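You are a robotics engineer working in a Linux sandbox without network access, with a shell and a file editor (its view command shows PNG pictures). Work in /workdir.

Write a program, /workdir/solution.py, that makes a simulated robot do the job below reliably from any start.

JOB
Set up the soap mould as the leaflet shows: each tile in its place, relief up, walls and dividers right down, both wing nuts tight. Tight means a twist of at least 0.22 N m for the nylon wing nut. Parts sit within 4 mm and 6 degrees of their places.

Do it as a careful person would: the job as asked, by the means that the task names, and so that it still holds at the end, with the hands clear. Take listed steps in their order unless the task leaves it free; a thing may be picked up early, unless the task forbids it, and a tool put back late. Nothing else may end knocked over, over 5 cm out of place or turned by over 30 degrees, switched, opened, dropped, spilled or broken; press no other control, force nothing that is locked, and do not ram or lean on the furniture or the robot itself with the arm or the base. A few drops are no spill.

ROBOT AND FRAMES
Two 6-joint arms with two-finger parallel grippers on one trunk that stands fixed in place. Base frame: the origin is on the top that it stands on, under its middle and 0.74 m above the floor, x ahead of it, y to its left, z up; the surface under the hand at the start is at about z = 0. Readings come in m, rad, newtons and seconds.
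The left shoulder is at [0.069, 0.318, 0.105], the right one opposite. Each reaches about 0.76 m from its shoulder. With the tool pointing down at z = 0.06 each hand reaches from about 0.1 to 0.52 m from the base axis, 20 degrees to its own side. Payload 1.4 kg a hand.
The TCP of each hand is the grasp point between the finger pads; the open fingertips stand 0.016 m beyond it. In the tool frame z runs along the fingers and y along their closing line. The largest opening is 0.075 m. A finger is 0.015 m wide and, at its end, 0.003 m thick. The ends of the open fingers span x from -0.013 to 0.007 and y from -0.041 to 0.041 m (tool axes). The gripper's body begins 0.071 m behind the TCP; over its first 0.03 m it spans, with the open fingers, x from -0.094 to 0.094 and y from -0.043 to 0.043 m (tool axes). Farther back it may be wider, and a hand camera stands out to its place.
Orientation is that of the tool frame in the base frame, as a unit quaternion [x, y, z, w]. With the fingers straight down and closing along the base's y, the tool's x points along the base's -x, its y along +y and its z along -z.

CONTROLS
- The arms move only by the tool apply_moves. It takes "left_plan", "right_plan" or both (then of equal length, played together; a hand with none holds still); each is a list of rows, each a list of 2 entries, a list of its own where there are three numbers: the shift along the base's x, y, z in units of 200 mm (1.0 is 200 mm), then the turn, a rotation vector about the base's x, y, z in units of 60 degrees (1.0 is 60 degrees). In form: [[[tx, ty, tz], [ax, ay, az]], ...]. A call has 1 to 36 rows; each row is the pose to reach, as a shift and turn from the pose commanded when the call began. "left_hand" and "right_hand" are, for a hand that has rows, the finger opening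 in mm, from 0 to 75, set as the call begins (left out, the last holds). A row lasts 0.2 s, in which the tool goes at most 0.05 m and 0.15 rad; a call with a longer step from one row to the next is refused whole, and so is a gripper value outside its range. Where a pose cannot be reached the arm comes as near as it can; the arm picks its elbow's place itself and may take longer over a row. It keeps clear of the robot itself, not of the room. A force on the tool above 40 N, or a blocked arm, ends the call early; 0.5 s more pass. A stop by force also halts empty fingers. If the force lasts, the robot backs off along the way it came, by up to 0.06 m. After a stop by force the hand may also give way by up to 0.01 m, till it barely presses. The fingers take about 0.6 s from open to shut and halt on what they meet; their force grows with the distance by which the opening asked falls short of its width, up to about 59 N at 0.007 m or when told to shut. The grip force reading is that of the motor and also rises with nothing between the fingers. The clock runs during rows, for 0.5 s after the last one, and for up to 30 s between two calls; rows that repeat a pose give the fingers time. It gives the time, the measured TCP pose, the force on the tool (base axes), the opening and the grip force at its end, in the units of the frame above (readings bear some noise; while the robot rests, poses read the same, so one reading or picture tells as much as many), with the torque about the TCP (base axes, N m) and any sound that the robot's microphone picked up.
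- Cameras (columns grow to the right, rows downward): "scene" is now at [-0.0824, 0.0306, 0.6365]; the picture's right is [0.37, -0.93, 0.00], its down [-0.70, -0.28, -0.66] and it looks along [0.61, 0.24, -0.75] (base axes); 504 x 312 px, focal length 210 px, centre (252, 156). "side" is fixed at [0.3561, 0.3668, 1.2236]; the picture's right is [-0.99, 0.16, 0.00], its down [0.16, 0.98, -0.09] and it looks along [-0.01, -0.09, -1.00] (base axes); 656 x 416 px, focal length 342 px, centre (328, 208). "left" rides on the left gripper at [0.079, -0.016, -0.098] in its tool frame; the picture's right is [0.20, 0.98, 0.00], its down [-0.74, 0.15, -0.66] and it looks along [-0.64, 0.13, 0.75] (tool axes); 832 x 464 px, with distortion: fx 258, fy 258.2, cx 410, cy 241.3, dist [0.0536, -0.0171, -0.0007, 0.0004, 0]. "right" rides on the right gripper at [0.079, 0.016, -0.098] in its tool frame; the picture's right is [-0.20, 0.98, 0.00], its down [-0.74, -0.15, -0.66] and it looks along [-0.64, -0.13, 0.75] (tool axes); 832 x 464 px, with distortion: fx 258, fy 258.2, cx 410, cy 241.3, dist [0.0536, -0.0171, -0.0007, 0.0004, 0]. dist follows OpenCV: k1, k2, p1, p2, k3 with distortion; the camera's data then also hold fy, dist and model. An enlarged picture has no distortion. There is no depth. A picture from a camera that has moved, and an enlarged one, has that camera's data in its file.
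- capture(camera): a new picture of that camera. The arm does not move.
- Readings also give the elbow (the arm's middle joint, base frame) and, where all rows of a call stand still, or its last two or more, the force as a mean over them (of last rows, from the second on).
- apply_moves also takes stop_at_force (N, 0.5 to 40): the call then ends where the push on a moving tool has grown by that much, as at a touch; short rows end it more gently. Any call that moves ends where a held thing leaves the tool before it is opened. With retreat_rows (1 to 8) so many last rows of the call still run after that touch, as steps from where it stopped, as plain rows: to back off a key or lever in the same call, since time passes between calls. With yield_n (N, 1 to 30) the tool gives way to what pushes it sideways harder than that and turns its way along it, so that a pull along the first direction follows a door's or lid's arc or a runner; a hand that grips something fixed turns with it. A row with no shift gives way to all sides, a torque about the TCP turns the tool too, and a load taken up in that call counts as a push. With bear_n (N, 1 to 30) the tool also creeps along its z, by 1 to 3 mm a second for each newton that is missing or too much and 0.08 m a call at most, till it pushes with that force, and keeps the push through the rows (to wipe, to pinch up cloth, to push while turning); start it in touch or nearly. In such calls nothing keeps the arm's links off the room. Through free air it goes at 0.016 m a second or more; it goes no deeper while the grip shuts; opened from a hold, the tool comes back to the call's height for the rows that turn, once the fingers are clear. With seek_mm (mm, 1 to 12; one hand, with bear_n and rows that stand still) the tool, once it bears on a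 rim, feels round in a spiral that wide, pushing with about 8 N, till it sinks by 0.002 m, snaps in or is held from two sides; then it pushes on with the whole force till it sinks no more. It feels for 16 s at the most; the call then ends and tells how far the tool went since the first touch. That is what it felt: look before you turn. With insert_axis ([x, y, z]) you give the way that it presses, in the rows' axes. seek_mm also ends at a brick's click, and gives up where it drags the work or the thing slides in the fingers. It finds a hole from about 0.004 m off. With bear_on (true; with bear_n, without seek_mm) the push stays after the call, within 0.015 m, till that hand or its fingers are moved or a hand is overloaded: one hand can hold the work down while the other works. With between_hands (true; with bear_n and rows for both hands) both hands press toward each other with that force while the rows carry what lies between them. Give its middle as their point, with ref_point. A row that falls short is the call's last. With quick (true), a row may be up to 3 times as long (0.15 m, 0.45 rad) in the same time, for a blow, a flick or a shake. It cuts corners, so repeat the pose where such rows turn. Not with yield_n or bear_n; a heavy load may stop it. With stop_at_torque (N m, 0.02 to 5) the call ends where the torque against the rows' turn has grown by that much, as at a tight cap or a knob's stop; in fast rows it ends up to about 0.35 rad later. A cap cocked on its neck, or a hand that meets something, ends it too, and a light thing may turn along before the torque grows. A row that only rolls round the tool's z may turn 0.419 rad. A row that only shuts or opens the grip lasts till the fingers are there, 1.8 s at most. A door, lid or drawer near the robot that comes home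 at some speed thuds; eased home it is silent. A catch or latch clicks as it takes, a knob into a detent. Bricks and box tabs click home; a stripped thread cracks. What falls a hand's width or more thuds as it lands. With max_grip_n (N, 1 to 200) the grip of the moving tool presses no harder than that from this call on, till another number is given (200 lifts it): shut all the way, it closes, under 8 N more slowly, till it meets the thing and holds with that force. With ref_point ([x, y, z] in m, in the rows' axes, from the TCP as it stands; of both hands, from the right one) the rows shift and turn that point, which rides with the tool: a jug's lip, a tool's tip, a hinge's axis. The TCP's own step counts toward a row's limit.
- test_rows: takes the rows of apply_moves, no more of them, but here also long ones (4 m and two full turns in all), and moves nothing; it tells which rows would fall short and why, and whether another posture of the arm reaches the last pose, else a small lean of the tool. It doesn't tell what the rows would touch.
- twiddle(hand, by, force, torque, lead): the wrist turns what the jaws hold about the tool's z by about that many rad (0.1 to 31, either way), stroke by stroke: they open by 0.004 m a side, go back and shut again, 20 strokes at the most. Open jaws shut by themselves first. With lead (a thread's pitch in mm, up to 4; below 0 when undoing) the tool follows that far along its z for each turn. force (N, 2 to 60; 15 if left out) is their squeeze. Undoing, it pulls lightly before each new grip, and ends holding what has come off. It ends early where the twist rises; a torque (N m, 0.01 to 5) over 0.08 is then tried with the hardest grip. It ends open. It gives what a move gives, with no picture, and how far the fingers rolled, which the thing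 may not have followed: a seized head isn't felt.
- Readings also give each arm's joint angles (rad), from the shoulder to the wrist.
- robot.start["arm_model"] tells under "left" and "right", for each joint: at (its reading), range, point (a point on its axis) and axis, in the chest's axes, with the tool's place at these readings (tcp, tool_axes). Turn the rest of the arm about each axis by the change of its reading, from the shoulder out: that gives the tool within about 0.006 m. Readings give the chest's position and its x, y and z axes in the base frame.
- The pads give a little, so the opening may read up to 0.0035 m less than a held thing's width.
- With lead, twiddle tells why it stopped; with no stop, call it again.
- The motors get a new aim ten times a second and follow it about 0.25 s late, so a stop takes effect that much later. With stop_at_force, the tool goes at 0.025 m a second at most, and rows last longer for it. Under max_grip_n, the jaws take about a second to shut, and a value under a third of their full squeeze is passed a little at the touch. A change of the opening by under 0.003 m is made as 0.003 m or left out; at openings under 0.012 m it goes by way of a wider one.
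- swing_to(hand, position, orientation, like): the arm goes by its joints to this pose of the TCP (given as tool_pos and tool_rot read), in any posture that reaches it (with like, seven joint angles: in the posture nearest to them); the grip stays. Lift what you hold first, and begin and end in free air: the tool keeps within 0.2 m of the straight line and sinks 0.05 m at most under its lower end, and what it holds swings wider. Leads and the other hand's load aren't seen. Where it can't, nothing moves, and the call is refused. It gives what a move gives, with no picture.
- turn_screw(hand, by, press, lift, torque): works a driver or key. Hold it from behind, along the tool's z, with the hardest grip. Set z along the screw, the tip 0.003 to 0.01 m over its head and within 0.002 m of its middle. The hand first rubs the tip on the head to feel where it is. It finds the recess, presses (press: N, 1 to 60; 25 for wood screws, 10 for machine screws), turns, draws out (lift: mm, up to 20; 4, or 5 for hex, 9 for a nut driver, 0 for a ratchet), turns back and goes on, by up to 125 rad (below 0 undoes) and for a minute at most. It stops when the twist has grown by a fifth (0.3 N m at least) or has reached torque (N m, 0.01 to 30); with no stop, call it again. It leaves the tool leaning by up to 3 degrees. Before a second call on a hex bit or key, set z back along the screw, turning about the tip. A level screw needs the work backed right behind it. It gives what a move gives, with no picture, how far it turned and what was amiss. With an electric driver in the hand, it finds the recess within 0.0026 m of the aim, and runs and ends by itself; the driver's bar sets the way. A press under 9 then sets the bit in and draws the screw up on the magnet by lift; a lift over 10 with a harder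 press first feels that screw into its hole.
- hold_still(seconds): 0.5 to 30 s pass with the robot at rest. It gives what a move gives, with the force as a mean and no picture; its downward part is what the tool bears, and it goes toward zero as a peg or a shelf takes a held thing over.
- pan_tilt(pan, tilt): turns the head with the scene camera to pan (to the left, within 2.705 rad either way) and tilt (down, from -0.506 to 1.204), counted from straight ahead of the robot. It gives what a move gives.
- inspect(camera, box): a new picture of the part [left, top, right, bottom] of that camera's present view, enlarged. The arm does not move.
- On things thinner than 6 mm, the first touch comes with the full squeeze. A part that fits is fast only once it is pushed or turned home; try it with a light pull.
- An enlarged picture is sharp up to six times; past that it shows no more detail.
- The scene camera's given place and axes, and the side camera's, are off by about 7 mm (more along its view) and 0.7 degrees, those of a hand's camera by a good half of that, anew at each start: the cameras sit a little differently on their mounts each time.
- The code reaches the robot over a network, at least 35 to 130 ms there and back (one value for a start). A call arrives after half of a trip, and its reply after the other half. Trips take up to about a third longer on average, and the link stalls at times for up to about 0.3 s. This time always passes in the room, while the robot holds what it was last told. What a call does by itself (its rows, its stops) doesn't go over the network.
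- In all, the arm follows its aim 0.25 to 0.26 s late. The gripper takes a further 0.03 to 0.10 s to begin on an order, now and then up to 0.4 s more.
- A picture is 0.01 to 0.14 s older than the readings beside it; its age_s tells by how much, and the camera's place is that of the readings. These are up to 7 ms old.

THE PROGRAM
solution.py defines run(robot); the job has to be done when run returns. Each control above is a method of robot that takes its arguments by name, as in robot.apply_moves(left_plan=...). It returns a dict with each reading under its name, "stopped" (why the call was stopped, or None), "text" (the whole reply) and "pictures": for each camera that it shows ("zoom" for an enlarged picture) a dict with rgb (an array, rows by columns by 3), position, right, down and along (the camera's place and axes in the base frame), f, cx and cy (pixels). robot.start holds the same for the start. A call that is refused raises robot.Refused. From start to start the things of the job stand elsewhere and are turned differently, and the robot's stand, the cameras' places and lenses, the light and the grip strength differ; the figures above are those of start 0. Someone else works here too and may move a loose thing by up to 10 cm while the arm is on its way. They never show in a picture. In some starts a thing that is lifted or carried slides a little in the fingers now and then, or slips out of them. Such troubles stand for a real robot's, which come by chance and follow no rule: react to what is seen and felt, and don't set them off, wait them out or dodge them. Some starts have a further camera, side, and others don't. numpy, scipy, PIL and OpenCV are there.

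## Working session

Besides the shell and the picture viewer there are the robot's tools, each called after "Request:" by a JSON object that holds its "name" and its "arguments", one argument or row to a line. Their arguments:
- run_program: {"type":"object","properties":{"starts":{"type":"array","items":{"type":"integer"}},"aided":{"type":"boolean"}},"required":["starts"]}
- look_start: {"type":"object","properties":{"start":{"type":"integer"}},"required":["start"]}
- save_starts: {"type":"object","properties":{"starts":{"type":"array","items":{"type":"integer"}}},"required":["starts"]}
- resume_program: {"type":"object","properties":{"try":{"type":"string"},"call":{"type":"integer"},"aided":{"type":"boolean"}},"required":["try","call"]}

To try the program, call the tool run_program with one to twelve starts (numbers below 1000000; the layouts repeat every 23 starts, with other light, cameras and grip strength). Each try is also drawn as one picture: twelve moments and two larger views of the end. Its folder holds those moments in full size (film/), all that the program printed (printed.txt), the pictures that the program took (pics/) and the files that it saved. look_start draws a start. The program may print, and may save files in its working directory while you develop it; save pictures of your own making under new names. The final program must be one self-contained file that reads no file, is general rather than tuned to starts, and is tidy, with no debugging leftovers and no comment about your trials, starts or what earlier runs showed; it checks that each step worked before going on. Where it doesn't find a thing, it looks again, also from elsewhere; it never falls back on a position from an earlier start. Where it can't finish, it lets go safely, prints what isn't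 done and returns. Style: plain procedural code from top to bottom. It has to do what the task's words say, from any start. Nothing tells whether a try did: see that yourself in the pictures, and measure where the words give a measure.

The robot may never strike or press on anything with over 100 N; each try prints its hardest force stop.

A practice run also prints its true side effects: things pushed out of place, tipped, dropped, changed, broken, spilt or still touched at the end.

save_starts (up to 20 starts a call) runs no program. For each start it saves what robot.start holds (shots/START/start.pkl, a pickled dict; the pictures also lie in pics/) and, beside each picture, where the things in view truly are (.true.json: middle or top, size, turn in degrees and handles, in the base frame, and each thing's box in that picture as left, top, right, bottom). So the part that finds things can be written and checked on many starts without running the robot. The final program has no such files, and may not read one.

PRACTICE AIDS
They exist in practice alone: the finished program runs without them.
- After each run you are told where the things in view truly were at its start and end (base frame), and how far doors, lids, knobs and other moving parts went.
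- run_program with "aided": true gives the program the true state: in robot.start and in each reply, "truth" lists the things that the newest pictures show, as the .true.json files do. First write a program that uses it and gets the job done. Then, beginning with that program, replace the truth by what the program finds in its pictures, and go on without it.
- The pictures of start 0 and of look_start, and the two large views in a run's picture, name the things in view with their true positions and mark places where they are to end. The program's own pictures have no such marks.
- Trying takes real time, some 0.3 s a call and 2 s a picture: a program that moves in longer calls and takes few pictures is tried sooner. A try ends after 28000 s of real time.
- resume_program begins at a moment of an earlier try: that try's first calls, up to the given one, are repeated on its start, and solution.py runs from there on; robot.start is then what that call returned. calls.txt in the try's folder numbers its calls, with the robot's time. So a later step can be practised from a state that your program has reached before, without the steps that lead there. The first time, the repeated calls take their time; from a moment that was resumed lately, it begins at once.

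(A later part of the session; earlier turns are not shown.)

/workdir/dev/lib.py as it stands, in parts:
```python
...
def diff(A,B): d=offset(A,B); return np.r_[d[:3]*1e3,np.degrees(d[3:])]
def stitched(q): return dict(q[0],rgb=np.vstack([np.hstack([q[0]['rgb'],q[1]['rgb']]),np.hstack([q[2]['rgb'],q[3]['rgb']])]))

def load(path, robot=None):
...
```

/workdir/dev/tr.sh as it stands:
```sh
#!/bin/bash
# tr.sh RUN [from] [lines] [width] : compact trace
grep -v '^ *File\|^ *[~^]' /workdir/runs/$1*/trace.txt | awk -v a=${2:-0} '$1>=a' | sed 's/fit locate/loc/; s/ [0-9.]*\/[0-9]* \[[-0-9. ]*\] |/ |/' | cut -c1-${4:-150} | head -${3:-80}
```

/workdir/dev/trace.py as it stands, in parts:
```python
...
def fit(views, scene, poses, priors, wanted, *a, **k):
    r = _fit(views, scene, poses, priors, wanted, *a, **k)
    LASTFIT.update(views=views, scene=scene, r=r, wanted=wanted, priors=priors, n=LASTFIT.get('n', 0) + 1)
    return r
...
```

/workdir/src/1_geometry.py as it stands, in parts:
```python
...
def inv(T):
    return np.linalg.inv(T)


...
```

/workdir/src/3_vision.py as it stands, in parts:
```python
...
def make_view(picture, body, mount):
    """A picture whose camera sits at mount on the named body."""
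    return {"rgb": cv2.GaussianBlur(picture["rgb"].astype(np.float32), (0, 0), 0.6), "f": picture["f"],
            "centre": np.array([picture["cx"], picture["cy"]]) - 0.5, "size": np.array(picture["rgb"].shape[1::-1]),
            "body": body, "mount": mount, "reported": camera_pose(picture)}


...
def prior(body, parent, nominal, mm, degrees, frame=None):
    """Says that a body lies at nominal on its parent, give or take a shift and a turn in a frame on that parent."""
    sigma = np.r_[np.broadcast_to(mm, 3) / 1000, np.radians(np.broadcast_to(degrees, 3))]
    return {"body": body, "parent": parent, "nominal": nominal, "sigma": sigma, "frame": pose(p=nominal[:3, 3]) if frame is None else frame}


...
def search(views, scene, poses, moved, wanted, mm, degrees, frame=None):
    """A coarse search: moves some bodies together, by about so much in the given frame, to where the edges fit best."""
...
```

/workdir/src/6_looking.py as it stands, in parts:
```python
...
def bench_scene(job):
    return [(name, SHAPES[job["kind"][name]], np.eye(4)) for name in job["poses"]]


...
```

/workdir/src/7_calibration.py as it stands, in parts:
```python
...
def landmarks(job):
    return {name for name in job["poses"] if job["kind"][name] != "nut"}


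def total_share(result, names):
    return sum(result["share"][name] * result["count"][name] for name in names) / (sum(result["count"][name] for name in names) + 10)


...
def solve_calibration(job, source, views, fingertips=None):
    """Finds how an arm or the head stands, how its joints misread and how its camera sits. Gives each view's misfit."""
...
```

View /workdir/runs/042_start52/fit_0316_find_mould.jpg

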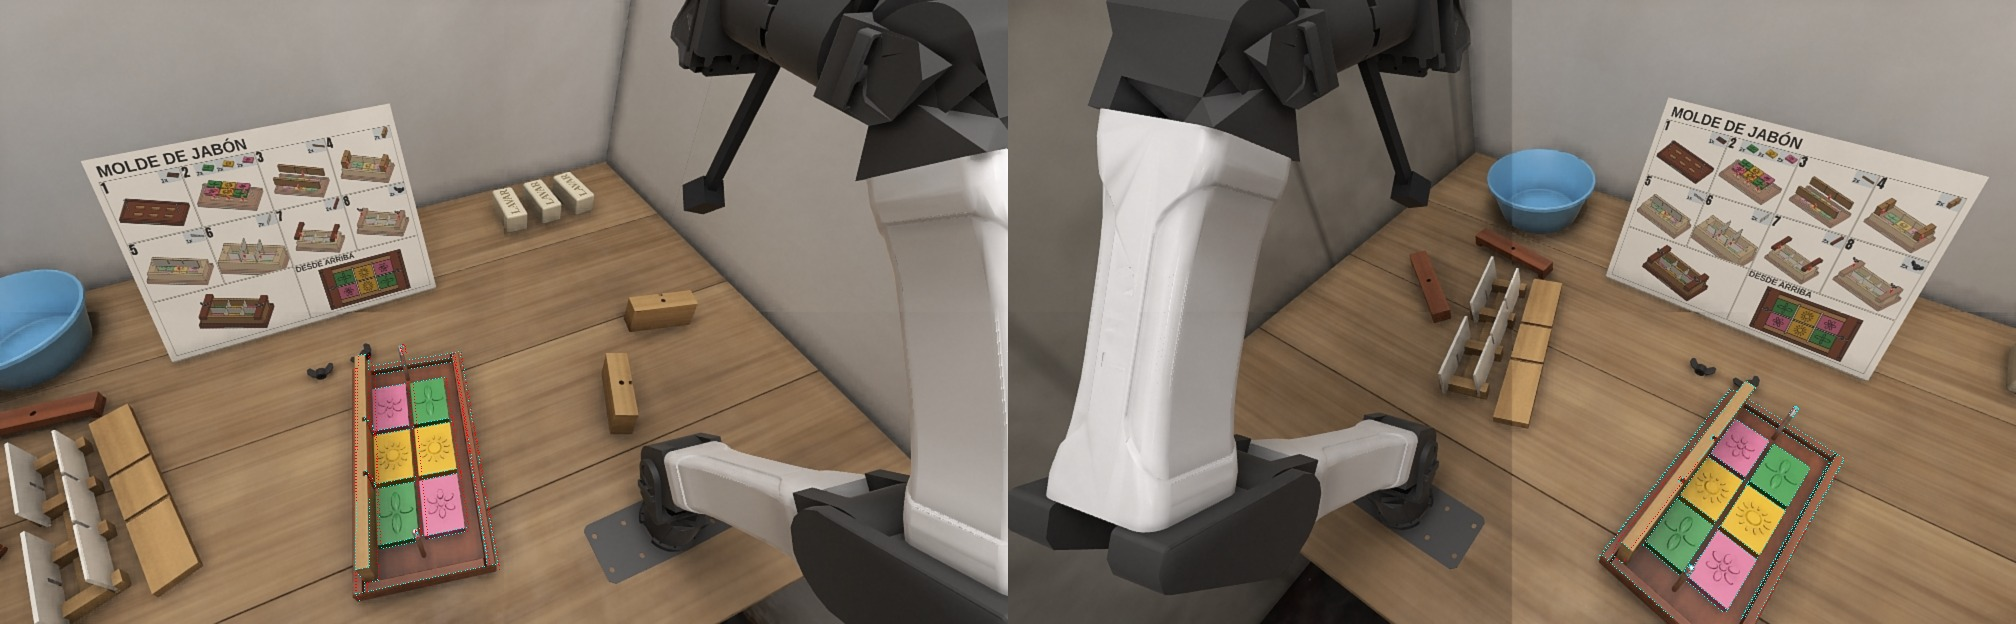

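```bash
cd /workdir; grep -h 'solve_calibration\|fingertips_seen' runs/034_start52/trace.txt | tail -4 | cut -c1-260; grep -h 'solve_calibration head' runs/03[34]*/trace.txt runs/02*/trace.txt| cut -c1-220; cat dev/lib.py
```

```text
75 solve_calibration right [1.9 1.8 3.6 1.8 3.3 1.9 3.8 2.7 2.4] dq[0.5 0.7 -0.2 -2. 1.4 0. ] stand[-19.6 1.1 3.1 -0.1 -0.4 -0.3] mount[0.9 2.6 5.7 0.2 -0.1 -0.1]
75 solve_calibration left [1.5 2.6 2.9 0.9 3.6 3.4 3. 1.4] dq[0.2 0.1 -0.4 -0.9 -1.2 1.2] stand[-12.3 -0.5 -2.7 0.1 -0.6 0.3] mount[3.7 1.2 2.4 0.2 0.6 -0.1]
75 solve_calibration right [1.4 0.6 2.2 1.4 2. 1.5 2. 1.3 2.1] dq[0.4 0.5 -0.1 -2.1 1.3 -0.1] stand[-18.5 0.1 0.3 -0.1 -0.6 -0.3] mount[1.3 2.6 5.7 0.2 -0.2 -0.1]
75 solve_calibration head [0.4 2.3 3.1 0.7] dq[0. 0. 0. 0. 0. 0.] stand[-8.4 -4.9 -0.7 -0.3 -0.1 -0.1] mount[-3.2 -0.2 2.8 0.7 -0.3 0.4]
74 solve_calibration head [0.3 0.2 0.3 0.2] dq[0. 0. 0. 0. 0. 0.] stand[2.6 4. 0.9 -0.1 0. 0. ] mount[0.7 -2. -2. -0.4 0.4 -0.3]
75 solve_calibration head [0.4 2.3 3.1 0.7] dq[0. 0. 0. 0. 0. 0.] stand[-8.4 -4.9 -0.7 -0.3 -0.1 -0.1] mount[-3.2 -0.2 2.8 0.7 -0.3 0.4]
74 solve_calibration head [0.3 0.4 0.5 0.6] dq[0. 0. 0. 0. 0. 0.] stand[-2.7 -3.1 -0.7 0. 0.2 0. ] mount[-4.1 -0.5 3.3 -0.4 -0.1 0.2]
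74 solve_calibration head [0.3 0.3 0.3 0.3] dq[0. 0. 0. 0. 0. 0.] stand[-1.2 -0.6 0. 0. 0.1 0. ] mount[-0.1 -0.7 0.8 -0.1 -0.1 0.1]
75 solve_calibration head [2. 0.7 0.5 7.6] dq[0. 0. 0. 0. 0. 0.] stand[4.8 -0.2 2. 0. 0.2 0.1] mount[1.7 -0.3 -8.9 0.1 -0.3 0.2]
74 solve_calibration head [0.3 0.3 0.4 0.4] dq[0. 0. 0. 0. 0. 0.] stand[2.7 -2.1 -0.6 -0.1 0.1 0. ] mount[-0.9 4.2 -0.9 0.1 -0.3 0.3]
75 solve_calibration head [0.3 0.3 0.4 0.1] dq[0. 0. 0. 0. 0. 0.] stand[-5.4 1.4 0.9 0. 0.1 -0.1] mount[3.4 -5.9 1.1 0.2 -0.2 0.1]
import pickle,time,json,sys,glob,os
from PIL import Image
for f in sorted(glob.glob('/workdir/src/[0-9]*.py')): exec(compile(open(f).read(),f,'exec'))
np.set_printoptions(precision=2,suppress=True,linewidth=200)
NAME={'mould base':'base','side wall':'wall','end block':'block','long divider':'long divider','short divider':'short divider','clamp cleat':'cleat','sun tile':'sun','leaf tile':'leaf','flower tile':'flower'}
LAY=json.load(open('/workdir/dev/layouts.json'))
def truth_of(s): return [(NAME[t['name']],pose(rz(np.radians(t['yaw'])),t['centre'][:2]+[t['foot_top_z'][0]])) for t in LAY[str(s%23)]]
def sheet(ims,cols,out='/workdir/dev/a.png',scale=1):
    h=max(i.shape[0] for i in ims);w=max(i.shape[1] for i in ims)
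    M=np.zeros((h*((len(ims)+cols-1)//cols),w*cols,3),np.uint8)
    for k,i in enumerate(ims): M[(k//cols)*h:,(k%cols)*w:][:i.shape[0],:i.shape[1]]=i
    Image.fromarray(cv2.resize(M,None,fx=scale,fy=scale,interpolation=cv2.INTER_AREA)).save(out)
def diff(A,B): d=offset(A,B); return np.r_[d[:3]*1e3,np.degrees(d[3:])]
def stitched(q): return dict(q[0],rgb=np.vstack([np.hstack([q[0]['rgb'],q[1]['rgb']]),np.hstack([q[2]['rgb'],q[3]['rgb']])]))

def load(path, robot=None):
    job = pickle.load(open(path, 'rb')); job['robot'] = robot; job.setdefault('doubted', set()); job.setdefault('tight', set())
    seats = [s for step in STEPS for _, s in step]
    job['placed'] = {n: seats[i] for n, i in job['placed'].items()}
    if 'racks' in job:
        L = [T for k, T in job['racks'] if k == 'long divider'][0]; Sh = [T for k, T in job.pop('racks') if k != 'long divider'][0]
        job['kind']['rack'] = 'rack'; job['poses']['rack'] = pose(rz(heading(L)), apply(L, (0, 0.024 * np.sign((inv(L) @ Sh)[1, 3]), 0)) * [1, 1, 0])
        job.update({'failed': {}, 'setbacks': 0, 'last seen': {}, 'bench colour': {'head': job['bench colour']}, 'doubted': set()})
    return job
```

```bash
cd /workdir; ls runs/042_start52/pics | head -30 | tr '\n' ' '; grep -n '^ *30[3-9]\|^ *31[0-9]' runs/042_start52/calls.txt | cut -c1-170 | head -20; python - <<'E'
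import json,glob
for f in sorted(glob.glob('/workdir/runs/042_start52/pics/*.json'))[:16]:
    j=json.load(open(f)); print(f[-18:], {k:(v if not isinstance(v,list) else [round(x,4) for x in v]) for k,v in j.items() if k in('position','along','f','cx','cy','age_s')})
E
```

```text
1003_zoom.json 1003_zoom.png 1004_zoom.json 1004_zoom.png 1008_zoom.json 1008_zoom.png 1009_zoom.json 1009_zoom.png 1011_zoom.json 1011_zoom.png 1020_zoom.json 1020_zoom.png 1021_zoom.json 1021_zoom.png 1029_zoom.json 1029_zoom.png 1030_zoom.json 1030_zoom.png 1034_zoom.json 1034_zoom.png 1035_zoom.json 1035_zoom.png 1039_zoom.json 1039_zoom.png 1040_zoom.json 1040_zoom.png 1043_zoom.json 1043_zoom.png 1044_zoom.json 1044_zoom.png 303:303 630.5 s apply_moves
304:304 631.5 s apply_moves
305:305 632.9 s apply_moves
306:306 638.9 s apply_moves
307:307 640.1 s pan_tilt
308:308 640.2 s inspect
309:309 640.3 s inspect
310:310 640.3 s inspect
311:311 640.4 s inspect
312:312 642.2 s pan_tilt
313:313 642.3 s inspect
314:314 642.4 s inspect
315:315 642.4 s inspect
316:316 642.5 s inspect
317:317 650.5 s apply_moves
318:318 651.7 s pan_tilt
319:319 651.8 s inspect
ics/1003_zoom.json {'position': [0.2235, 0.0384, 0.1696], 'along': [-0.0199, -0.6963, -0.7176], 'f': 349.0, 'cx': 370.4, 'cy': 316.4, 'age_s': 0.104}
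ics/1004_zoom.json {'position': [-0.0921, -0.0148, 0.6203], 'along': [0.474, -0.1033, -0.8745], 'f': 1544.9, 'cx': 354.0, 'cy': 102.0, 'age_s': 0.13}
ics/1008_zoom.json {'position': [0.2261, 0.0405, 0.2108], 'along': [-0.0246, -0.6965, -0.7172], 'f': 414.8, 'cx': 388.6, 'cy': 374.6, 'age_s': 0.132}
ics/1009_zoom.json {'position': [-0.0921, -0.0148, 0.6203], 'along': [0.4739, -0.1033, -0.8745], 'f': 1544.9, 'cx': 360.0, 'cy': 102.0, 'age_s': 0.115}
ics/1011_zoom.json {'position': [0.2757, 0.3639, 0.1804], 'along': [0.6772, 0.2677, -0.6854], 'f': 503.1, 'cx': 417.2, 'cy': 319.5, 'age_s': 0.122}
ics/1020_zoom.json {'position': [0.3048, 0.0799, 0.2158], 'along': [-0.0298, -0.7598, -0.6495], 'f': 415.0, 'cx': 420.1, 'cy': 298.4, 'age_s': 0.112}
ics/1021_zoom.json {'position': [-0.0921, -0.0148, 0.6203], 'along': [0.4739, -0.1033, -0.8745], 'f': 1544.9, 'cx': 354.0, 'cy': 282.0, 'age_s': 0.104}
ics/1029_zoom.json {'position': [0.3073, 0.0856, 0.181], 'along': [-0.0544, -0.8132, -0.5795], 'f': 431.4, 'cx': 413.2, 'cy': 311.7, 'age_s': 0.124}
ics/1030_zoom.json {'position': [-0.0921, -0.0148, 0.6203], 'along': [0.4739, -0.1033, -0.8745], 'f': 1544.9, 'cx': 354.0, 'cy': 258.0, 'age_s': 0.107}
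ics/1034_zoom.json {'position': [0.3075, 0.0864, 0.1549], 'along': [-0.0515, -0.8137, -0.5791], 'f': 470.1, 'cx': 414.6, 'cy': 301.9, 'age_s': 0.12}
ics/1035_zoom.json {'position': [-0.0921, -0.0148, 0.6203], 'along': [0.4739, -0.1033, -0.8745], 'f': 1544.9, 'cx': 354.0, 'cy': 246.0, 'age_s': 0.123}
ics/1039_zoom.json {'position': [0.3075, 0.086, 0.1437], 'along': [-0.0473, -0.8079, -0.5873], 'f': 460.3, 'cx': 415.5, 'cy': 275.3, 'age_s': 0.129}
ics/1040_zoom.json {'position': [-0.0921, -0.0148, 0.6203], 'along': [0.4739, -0.1033, -0.8745], 'f': 1544.9, 'cx': 354.0, 'cy': 246.0, 'age_s': 0.121}
ics/1043_zoom.json {'position': [0.3071, 0.0854, 0.1421], 'along': [-0.0477, -0.8053, -0.5909], 'f': 458.6, 'cx': 415.4, 'cy': 269.3, 'age_s': 0.133}
ics/1044_zoom.json {'position': [-0.0921, -0.0148, 0.6203], 'along': [0.474, -0.1033, -0.8745], 'f': 1544.9, 'cx': 354.0, 'cy': 246.0, 'age_s': 0.116}
ics/1048_zoom.json {'position': [0.3109, 0.0962, 0.1784], 'along': [-0.0517, -0.8005, -0.597], 'f': 515.8, 'cx': 422.8, 'cy': 321.8, 'age_s': 0.131}
```

```bash
cd /workdir; python - <<'E'
import json,glob,os
for r,ns in (('042_start52',list(range(308,317))),('034_start52',range(0,26)),('034_start54',range(0,12))):
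  print(r)
  for n in ns:
    for f in glob.glob(f'/workdir/runs/{r}/pics/{n:03d}_*.json'):
      j=json.load(open(f))
      if 'zoom' in f or 'scene' in f: print(' ',os.path.basename(f)[:9], *[(v if not isinstance(v,list) else [round(x,4) for x in v]) for k,v in j.items() if k in('position','along','f','cx','cy','age_s')])
E
```

```text
042_start52
034_start52
  000_scene [-0.0873, 0.0016, 0.6234] [0.5228, 0.0112, -0.8524] 257.5 252.0 156.0 0.112
  007_zoom. [-0.0829, -0.0325, 0.6369] [0.6088, -0.2567, -0.7507] 515.0 504.0 312.0 0.135
  008_zoom. [-0.0829, -0.0325, 0.6369] [0.6088, -0.2567, -0.7507] 515.0 0.0 312.0 0.128
  009_zoom. [-0.0829, -0.0325, 0.6369] [0.6088, -0.2567, -0.7507] 515.0 504.0 0.0 0.111
  010_zoom. [-0.0829, -0.0325, 0.6369] [0.6088, -0.2567, -0.7507] 515.0 0.0 0.0 0.128
  012_zoom. [-0.0887, 0.0437, 0.6369] [0.5634, 0.3451, -0.7506] 515.0 504.0 312.0 0.118
  013_zoom. [-0.0887, 0.0437, 0.6369] [0.5634, 0.3452, -0.7506] 515.0 0.0 312.0 0.111
  014_zoom. [-0.0887, 0.0437, 0.6369] [0.5634, 0.3452, -0.7506] 515.0 504.0 0.0 0.104
  015_zoom. [-0.0887, 0.0437, 0.6369] [0.5634, 0.3452, -0.7506] 515.0 0.0 0.0 0.131
  019_zoom. [-0.1047, 0.0628, 0.6369] [0.4366, 0.4959, -0.7506] 515.0 504.0 312.0 0.113
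  020_zoom. [-0.1047, 0.0628, 0.6369] [0.4366, 0.4959, -0.7506] 515.0 0.0 312.0 0.106
  021_zoom. [-0.1047, 0.0628, 0.6369] [0.4366, 0.4959, -0.7506] 515.0 504.0 0.0 0.109
  022_zoom. [-0.1047, 0.0628, 0.6369] [0.4366, 0.4959, -0.7506] 515.0 0.0 0.0 0.125
034_start54
  000_scene [-0.0905, 0.0085, 0.6208] [0.4875, 0.0597, -0.8711] 212.2 252.0 156.0 0.106
  007_zoom. [-0.083, -0.0324, 0.6367] [0.6073, -0.2562, -0.7521] 424.4 504.0 312.0 0.105
  008_zoom. [-0.083, -0.0324, 0.6367] [0.6073, -0.2563, -0.752] 424.4 0.0 312.0 0.082
  009_zoom. [-0.083, -0.0324, 0.6367] [0.6073, -0.2563, -0.752] 424.4 504.0 0.0 0.102
  010_zoom. [-0.083, -0.0324, 0.6367] [0.6073, -0.2563, -0.752] 424.4 0.0 0.0 0.102
```

```bash
cd /workdir; ls runs/034_start52 | grep state | head -3; head -12 runs/034_start52/trace.txt | cut -c1-400; cat > dev/h1.py <<'E'
exec(open('/workdir/dev/lib.py').read())
def pic(run,n):
    f=glob.glob(f'/workdir/runs/{run}/pics/{n:03d}_zoom.json')[0]; j=json.load(open(f)); j['rgb']=np.array(Image.open(f[:-4]+'png').convert('RGB')); return j
run=sys.argv[1]; s=int(run.split('start')[1])
job=load(sorted(glob.glob(f'/workdir/runs/{run}/state_*'))[0])
ns=[int(os.path.basename(f)[:3]) for f in sorted(glob.glob(f'/workdir/runs/{run}/pics/0[0-3]?_zoom.json'))][:16]
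ims=[]
for k in range(0,16,4):
    q=[pic(run,n) for n in ns[k:k+4]]
    v=make_view(stitched(q),'cam',np.eye(4)); poses=dict(job['poses'],cam=v['reported'])
    names=landmarks(job)
    st=search([v],bench_scene(job),poses,['cam'],names,5,0.6)
    r=fit([v],bench_scene(job),st,[prior('cam',None,v['reported'],10,1.5)],names,(6,4,3,2),3.0)
    print(ns[k],f"{total_share(r,names):.2f}",sum(r['count'].values()),diff(inv(v['reported'])@r['poses']['cam'],np.eye(4)),diff(inv(job['stand']['head']@v['reported']@job['mount']['head'])@r['poses']['cam'],np.eye(4)))
E
python dev/h1.py 034_start52; python dev/h1.py 034_start54
```

```text
state_0075.pkl
state_0094.pkl
state_0115.pkl
27 survey 4 views base:0.90[236 -44 0]
27 map_clutter [660. -640.]
27 survey 4 views leaf 1:0.95[364 -352 0] sun 1:0.91[377 -268 0] flower 1:0.96[265 -236 0] leaf 2:0.95[457 -176 0] sun 2:0.83[541 -289 0] flower 2:0.93[514 -395 0] wall 1:0.94[325 250 0] wall 2:0.91[377 157 0] block 1:0.92[215 -332 0] block 2:0.91[321 -473 0] long divider 1:0.84[325 311 4] short divider 1:0.90[394 357 5] short divider 2:0.87[261 345 5] cleat 1:0.82[499 404 0] cleat 2:0.80[359 484 
27 map_clutter [668. -644.]
28 set_jaws left 20.0 -> 20.0 0.0 at [291. 346.6 463.3] F[0 0 -1] lag[-1 0 -2]
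30 set_jaws left 75.0 -> 75.2 0.1 at [289.6 345.6 462.2] F[0 -1 1] lag[1 1 -1]
31 fit fingertips_seen x1 camera 0.87/296 [5.1 1.6 2.7 0.2 0.3 0.3]
31 fingertips_seen [-2.4 -9.1 139. ]
31 solve_calibration left [] dq[0. 0. 0. 0. 0. 0.] stand[0. 0. 0. 0. 0. 0.] mount[5.5 0.7 3.1 0. 0.1 0. ]
34 fit landmark_view x1 left 0.86/957 [0.1 -0.3 0.1 0.1 -0.1 0. ]
34 solve_calibration left [0.1] dq[0.2 -0.4 -0.5 0.2 -1.1 1.4] stand[-12. -5. 0.9 0. 0.1 0.2] mount[5.5 0.7 3. 0. 0.1 0. ]
36 fit landmark_view x1 left 0.79/791 [-1.7 1.9 -0.3 -0.1 -0.3 0. ]
7 0.91 3338 [ 1.84  6.19 -2.32  0.95 -0.13  0.33] [-0.14 -0.29 -0.19  0.01 -0.01  0.01]
12 0.89 2816 [-7.58  6.89 -2.15  0.92 -0.24  0.42] [-0.72 -0.36  0.11  0.26 -0.18  0.15]
19 0.70 2174 [-9.32  5.06 -1.31  0.9  -0.34  0.49] [-0.   -1.15 -0.15  0.33 -0.25  0.2 ]
28 0.79 2275 [ 4.5   5.1  -0.91  1.05 -0.1   0.31] [-0.01  0.37 -0.19  0.05  0.09 -0.07]
7 0.91 2794 [-0.43 -0.86  4.   -0.6  -0.09  0.16] [ 0.41 -0.11 -0.12 -0.01 -0.01  0.04]
12 0.92 2650 [-1.76  1.25  2.07 -0.58 -0.19  0.24] [-0.12 -0.23 -0.01 -0.01  0.01  0.01]
20 0.85 2371 [-1.51  2.07  0.53 -0.48 -0.31  0.3 ] [ 0.93  0.16 -1.09  0.04 -0.08  0.05]
28 0.81 2634 [ 0.16 -0.03  5.59 -0.5  -0.14  0.24] [ 1.45  1.56  0.8   0.07 -0.11  0.16]
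```

```bash
cd /workdir; cat >> dev/h1.py <<'E'
    v.update(source='head',reading=v['reported'],pose=r['poses']['cam'],covariance=r['covariance']['cam']); ims.append(v)
print(solve_calibration(job,'head',ims), diff(job['stand']['head'],np.eye(4)), diff(job['mount']['head'],np.eye(4)))
for v in ims: print(np.sqrt(np.diag(v['covariance']))*np.repeat([1e3,57],3), diff(inv(job['stand']['head']@v['reported']@job['mount']['head'])@v['pose'],np.eye(4)))
E
python dev/h1.py 034_start52 | tail -5; grep -n "solve_calibration head" runs/0[23]*/trace.txt | cut -c1-90
```

```text
[0.33 0.35 0.4  0.32] [-11.41  -1.8   -0.68  -0.07   0.13  -0.07] [-2.95 -0.42  3.22  1.05 -0.28  0.36]
[0.39 0.3  0.3  0.02 0.04 0.01] [ 0.07 -0.31 -0.05 -0.01  0.01  0.  ]
[0.44 0.34 0.36 0.02 0.04 0.01] [-0.25  0.29  0.11  0.02 -0.   -0.  ]
[0.81 0.58 0.7  0.05 0.08 0.02] [ 0.43 -0.24 -0.18 -0.01 -0.07  0.04]
[0.56 0.43 0.54 0.03 0.06 0.02] [-0.02  0.23  0.01  0.05  0.03 -0.01]
runs/034_start51/trace.txt:53:74 solve_calibration head [0.3 0.2 0.3 0.2] dq[0. 0. 0. 0. 0
runs/034_start52/trace.txt:52:75 solve_calibration head [0.4 2.3 3.1 0.7] dq[0. 0. 0. 0. 0
runs/034_start54/trace.txt:53:74 solve_calibration head [0.3 0.4 0.5 0.6] dq[0. 0. 0. 0. 0
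runs/034_start55/trace.txt:53:74 solve_calibration head [0.3 0.3 0.3 0.3] dq[0. 0. 0. 0. 0
runs/034_start56/trace.txt:53:75 solve_calibration head [2. 0.7 0.5 7.6] dq[0. 0. 0. 0. 0.
runs/034_start57/trace.txt:53:74 solve_calibration head [0.3 0.3 0.4 0.4] dq[0. 0. 0. 0. 0
runs/034_start60/trace.txt:53:75 solve_calibration head [0.3 0.3 0.4 0.1] dq[0. 0. 0. 0. 0
```

```bash
cd /workdir; dev/tr.sh 042 424 62 150; sed -n '/truly\|at the end/,$p' runs/042_start52/printed.txt | head -5
```

```text
424 lower [-0.2 -0.4 1.1 0.2 -0.2 0. ] z 62.5 F[-1 -1 2] lag[1 1 -4]
427 loc x1 right | wall 2 0.78/250 [-0.3 -0.1 0.1 0.2 -0.3 -0.1]
427 misfit wall [1.2 0.1] [-1. -0.1 -0.2 0.4 0.1 0.1]
432 lower [-0.4 0.2 0.4 -0.1 -0.1 0. ] z 62.5 F[1 0 3] lag[2 4 -1]
432 push_outward True
434 set_jaws right 32.0 -> 32.4 0.1 at [235. 16.1 62.2] F[0 0 0] lag[-1 1 1]
438 loc x2 right | wall 2 0.67/381 [0.2 -0.1 -0.3 0.2 0. 0. ]
438 misfit wall [0.4 -0.3] [-0.2 0.1 -0.3 -0.2 0. 0. ]
438 ==== next_move t=888 real=447 placed=8 438MB
438 plan_move block 2 right g1000 seat cost 1.3 [120 -20 17]
440 fit sight x1 right | block 2 0.93/206 [0. -0.1 0. 0. 0. -0.1]
442 line_up [-0.4 -0.3 0.9 0. -0.5 0.2] F[0 1 1] lag[-3 1 -1]
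444 set_jaws right 0.0 -> 29.6 58.0 at [323.3 -479.3 40.3] F[-1 0 1] lag[-2 3 -1]
448 loc x1 right | block 2 0.88/205 [-1.5 0.2 0. -0.1 -0.3 -0.2]
448 misfit block [1.8 88.2] [-0.7 -0.1 86.8 1.5 0.1 0.2]
451 line_up [-0.1 -0.4 -0.5 0.3 -0.1 0. ] F[1 2 1] lag[-2 0 6]
453 lower [-0.3 -0.4 -0.5 0.1 -0.1 0. ] z 127.8 F[0 2 0] lag[-2 1 5]
453 misfit block [0.5 69.6] [0.2 0.4 69.5 -0.2 0.1 0. ]
454 lower [-0.2 -0.4 5.9 0.3 -0.1 -0.1] z 108.2 F[1 1 6] lag[-2 1 -1]
456 loc x1 right | block 2 0.81/206 [0. 0. 0.1 0. 0.1 0. ]
456 misfit block [0.4 49.8] [-0.2 0.2 49.6 -0.2 0.1 0. ]
457 scrub z 108.4 F[1 0 4] lag[-2 1 -2]
458 lower [0.3 -0.6 5.6 0.9 -0.4 0.1] z 108.1 F[0 -1 7] lag[-2 1 -7]
460 loc x1 right | block 2 0.81/200 [0.1 0. 0.1 0. 0.2 0. ]
460 misfit block [0.8 50.7] [0.3 0. 50. -0.8 0.2 0.1]
462 line_up [-0.5 -0.1 3. 0.7 -0.4 0. ] F[0 0 0] lag[-2 0 3]
463 lower [-0.2 0. 5.6 0.5 -0.2 -0.1] z 108.2 F[0 0 4] lag[-2 0 -2]
465 loc x1 right | block 2 0.80/201 [0. 0. 0. 0. 0. 0.]
465 misfit block [0.6 50.4] [0.4 -0.2 49.8 -0.6 0. -0.1]
466 scrub z 108.3 F[0 1 5] lag[-1 0 -2]
467 lower [-0.3 -0.2 5.4 0.6 -0.3 0.3] z 107.9 F[0 0 8] lag[-1 0 -8]
469 loc x1 right | block 2 0.81/200 [0.1 0. 0. 0.1 0.1 0. ]
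469 misfit block [0.9 50.4] [0.6 0. 49.8 -0.6 0.1 0.3]
472 line_up [-0.6 0.3 -0.6 -0.2 0.1 0. ] F[1 0 -1] lag[-1 0 2]
473 lower [-0.6 0.3 5.6 0.4 0. 0. ] z 108.1 F[0 2 7] lag[0 -1 -4]
475 loc x1 right | block 2 0.81/199 [0. 0. 0. 0. 0. 0.]
475 misfit block [0.7 49.4] [0.2 -0.7 49.3 -0.1 0. 0. ]
476 scrub z 107.5 F[-1 2 7] lag[0 0 -3]
477 lower [0.2 0.5 4.3 0.4 0.1 -0.3] z 106.7 F[-1 0 8] lag[-1 -1 -8]
479 loc x1 right | block 2 0.78/197 [0.9 -0.1 -0.3 0.1 1.5 0.1]
479 misfit block [1.5 49.4] [0. -0.3 48.5 0.9 -0.1 -0.4]
482 line_up [0.7 -0.1 -0.5 -0.2 0.1 0. ] F[1 2 1] lag[-2 -1 6]
483 lower [0.2 0. 6.2 0. 0.1 0. ] z 107.8 F[1 2 6] lag[-2 -1 -1]
485 loc x1 right | block 2 0.80/194 [0. -0.1 0. 0.1 0. 0. ]
485 misfit block [0.6 49.3] [-0.4 0.1 49.2 0.1 0.1 -0.1]
486 scrub z 108.3 F[0 -2 3] lag[-1 0 -1]
487 lower [0. -0.6 6.4 1. -0.4 0.3] z 108.0 F[0 0 7] lag[-1 0 -8]
489 loc x1 right | block 2 0.80/185 [0.1 0. 0. 0. 0.2 0.1]
489 misfit block [0.7 51.1] [0. -0.3 50.2 -1. 0.2 0.3]
493 line_up [0.4 -0.2 0.5 0.1 -0.1 0. ] F[1 1 0] lag[-2 0 1]
494 lower [-0.3 0. 5.6 0.2 -0.2 0.1] z 107.7 F[0 2 8] lag[-2 0 -4]
496 loc x1 right | block 2 0.78/189 [0. 0. 0. 0. 0.1 0. ]
496 misfit block [0.6 49.6] [-0.4 0.1 49.5 -0.2 0. -0.1]
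497 scrub z 107.7 F[0 0 6] lag[-2 -1 -4]
498 lower [0.2 0. 5.4 0.8 0.1 0.3] z 107.4 F[0 -1 8] lag[-2 -1 -10]
500 loc x1 right | block 2 0.80/182 [0.3 0. -0.1 0. 0.4 0. ]
500 misfit block [1. 50.1] [0.6 -0.3 49.7 -0.4 -0.1 0.4]
503 line_up [0.3 0.3 0.2 0.1 0.1 -0.1] F[0 0 0] lag[-2 -1 1]
504 lower [-0.4 0. 5.9 0.2 0.1 0.1] z 108.0 F[1 2 7] lag[-1 -1 -5]
504 !!!! the block does not go in
504 ==== take_stock t=992 real=567 placed=8 438MB
516 fit find_mould x2 base | flower 1 0.83/152 [-0.3 2.5 0.2 -0.3 -0.1 0.1] | wall 2 0.57/408 [0.5 1.5 -0.3 -0.8 0. 0.5]
```

```bash
cd /workdir; for f in runs/03[0-9]*/trace.txt runs/04*/trace.txt; do awk -v f=$(basename $(dirname $f)) '/misfit wall/{m=$0} /push_outward/{before=m; p=1} /====/{ if(p){ sub(/.*misfit wall/,"",before); a=m; sub(/.*misfit wall/,"",a); print f, before, " -> ", a; p=0}}' $f; done | cut -c1-130; dev/tr.sh 042 995 14 170
```

```text
041_start57  [1. 1.7] [-0.8 -0.6 -0.8 -1.3 1. 0. ]  ->   [0.6 -0.2] [0.5 0.3 -0.4 0.2 0.1 0. ]
041_start57  [0.8 -0.6] [-0.5 -0.5 -0.7 -0.1 -0.1 0.1]  ->   [0.5 -0.4] [-0.3 -0.1 -0.5 -0.1 0. -0.1]
042_start52  [2.7 0.4] [-1. -1.6 -0.8 -0.5 0.5 -0.4]  ->   [1.8 0.2] [-0.4 -0.9 -0.5 0.3 0.3 -0.3]
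042_start52  [1.2 0.1] [-1. -0.1 -0.2 0.4 0.1 0.1]  ->   [0.4 -0.3] [-0.2 0.1 -0.3 -0.2 0. 0. ]
042_start52  [2.3 1.8] [-1.9 -0.4 -0.1 -0.3 0.7 -0.3]  ->   [1.3 0.3] [-1. -0.3 -0.2 0.1 0.2 -0.2]
995 loc x1 left | short divider 2 0.96/171 [0.5 0.4 0.4 0.1 0. 0.9]
995 misfit short divider [1.4 0.5] [0.4 -0.5 0.4 0. -0.1 0.9]
995 ==== next_move t=1678 real=1267 placed=13 458MB
995 plan_move cleat 1 left g947 seat cost 2.1 [120 -21 58]
997 fit sight x1 left | cleat 1 0.90/199 [-0.2 0.4 0. 0. 0. 0.2]
999 line_up [0.6 0.5 1.5 0.1 -0.3 0.2] F[-1 -1 0] lag[-3 1 -6]
1001 set_jaws left 0.0 -> 29.2 57.8 at [362.3 498. 31.1] F[2 1 3] lag[-4 0 -5]
1006 loc x1 left | cleat 1 0.77/230 [0.8 0.2 0.7 -0.2 1.6 -0.2]
1006 misfit cleat [4.5 43. ] [3.2 1.2 39.6 2.5 0.3 0.7]
1007 line_up [-0.9 0.4 -0.2 -0.1 -0.3 -0.1] F[1 -2 0] lag[-3 -2 4]
1010 lower [1.2 -0.7 0.1 -0.6 -0.4 -0.1] z 110.3 F[0 -1 2] lag[-4 0 -4]
1010 misfit cleat [2. 20.9] [1.6 -0.7 20.1 -0.5 -0.5 -0.1]
1012 lower [0.3 -0.4 -2.1 -0.2 -0.4 -0.2] z 92.1 F[1 0 1] lag[-4 0 -3]
1012 misfit cleat [1. 2.1] [0.6 -0.4 1.9 -0.1 -0.4 -0.2]
```

```bash
cd /workdir; dev/tr.sh 042 1012 10 220; ls runs/042_start52/fit_10[12]*
```

```text
1012 lower [0.3 -0.4 -2.1 -0.2 -0.4 -0.2] z 92.1 F[1 0 1] lag[-4 0 -3]
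1012 misfit cleat [1. 2.1] [0.6 -0.4 1.9 -0.1 -0.4 -0.2]
1015 lower [0.8 -0.5 1.4 -0.3 -0.5 -0.2] z 89.6 F[0 -1 6] lag[-6 1 -10]
1015 misfit cleat [1.5 -0.2] [1.2 -0.4 -0.6 -0.2 -0.5 -0.2]
1017 set_jaws left 36.3 -> 36.4 0.1 at [122.2 -20.2 90. ] F[0 -1 1] lag[-1 0 1]
1020 loc x4 left | cleat 1 0.48/262 [0.5 0. 0.1 -0.2 0.2 -0.6]
1020 locate SETBACK the cleat or the mould is not where it should be
1020 !!!! the cleat or the mould is not where it should be
1020 ==== take_stock t=1716 real=1299 placed=14 458MB
1031 fit find_mould x4 base | block 1 0.50/273 [-1.8 0. 2.2 0. -1.4 -0.1] | long divider 1 0.72/211 [0.1 2.2 0.1 -1.3 0. 0.5] | short divider 2 0.90/140 [0.2 -0.2 -0.1 0.3 0.1 1.4]
runs/042_start52/fit_1020_locate.jpg
```

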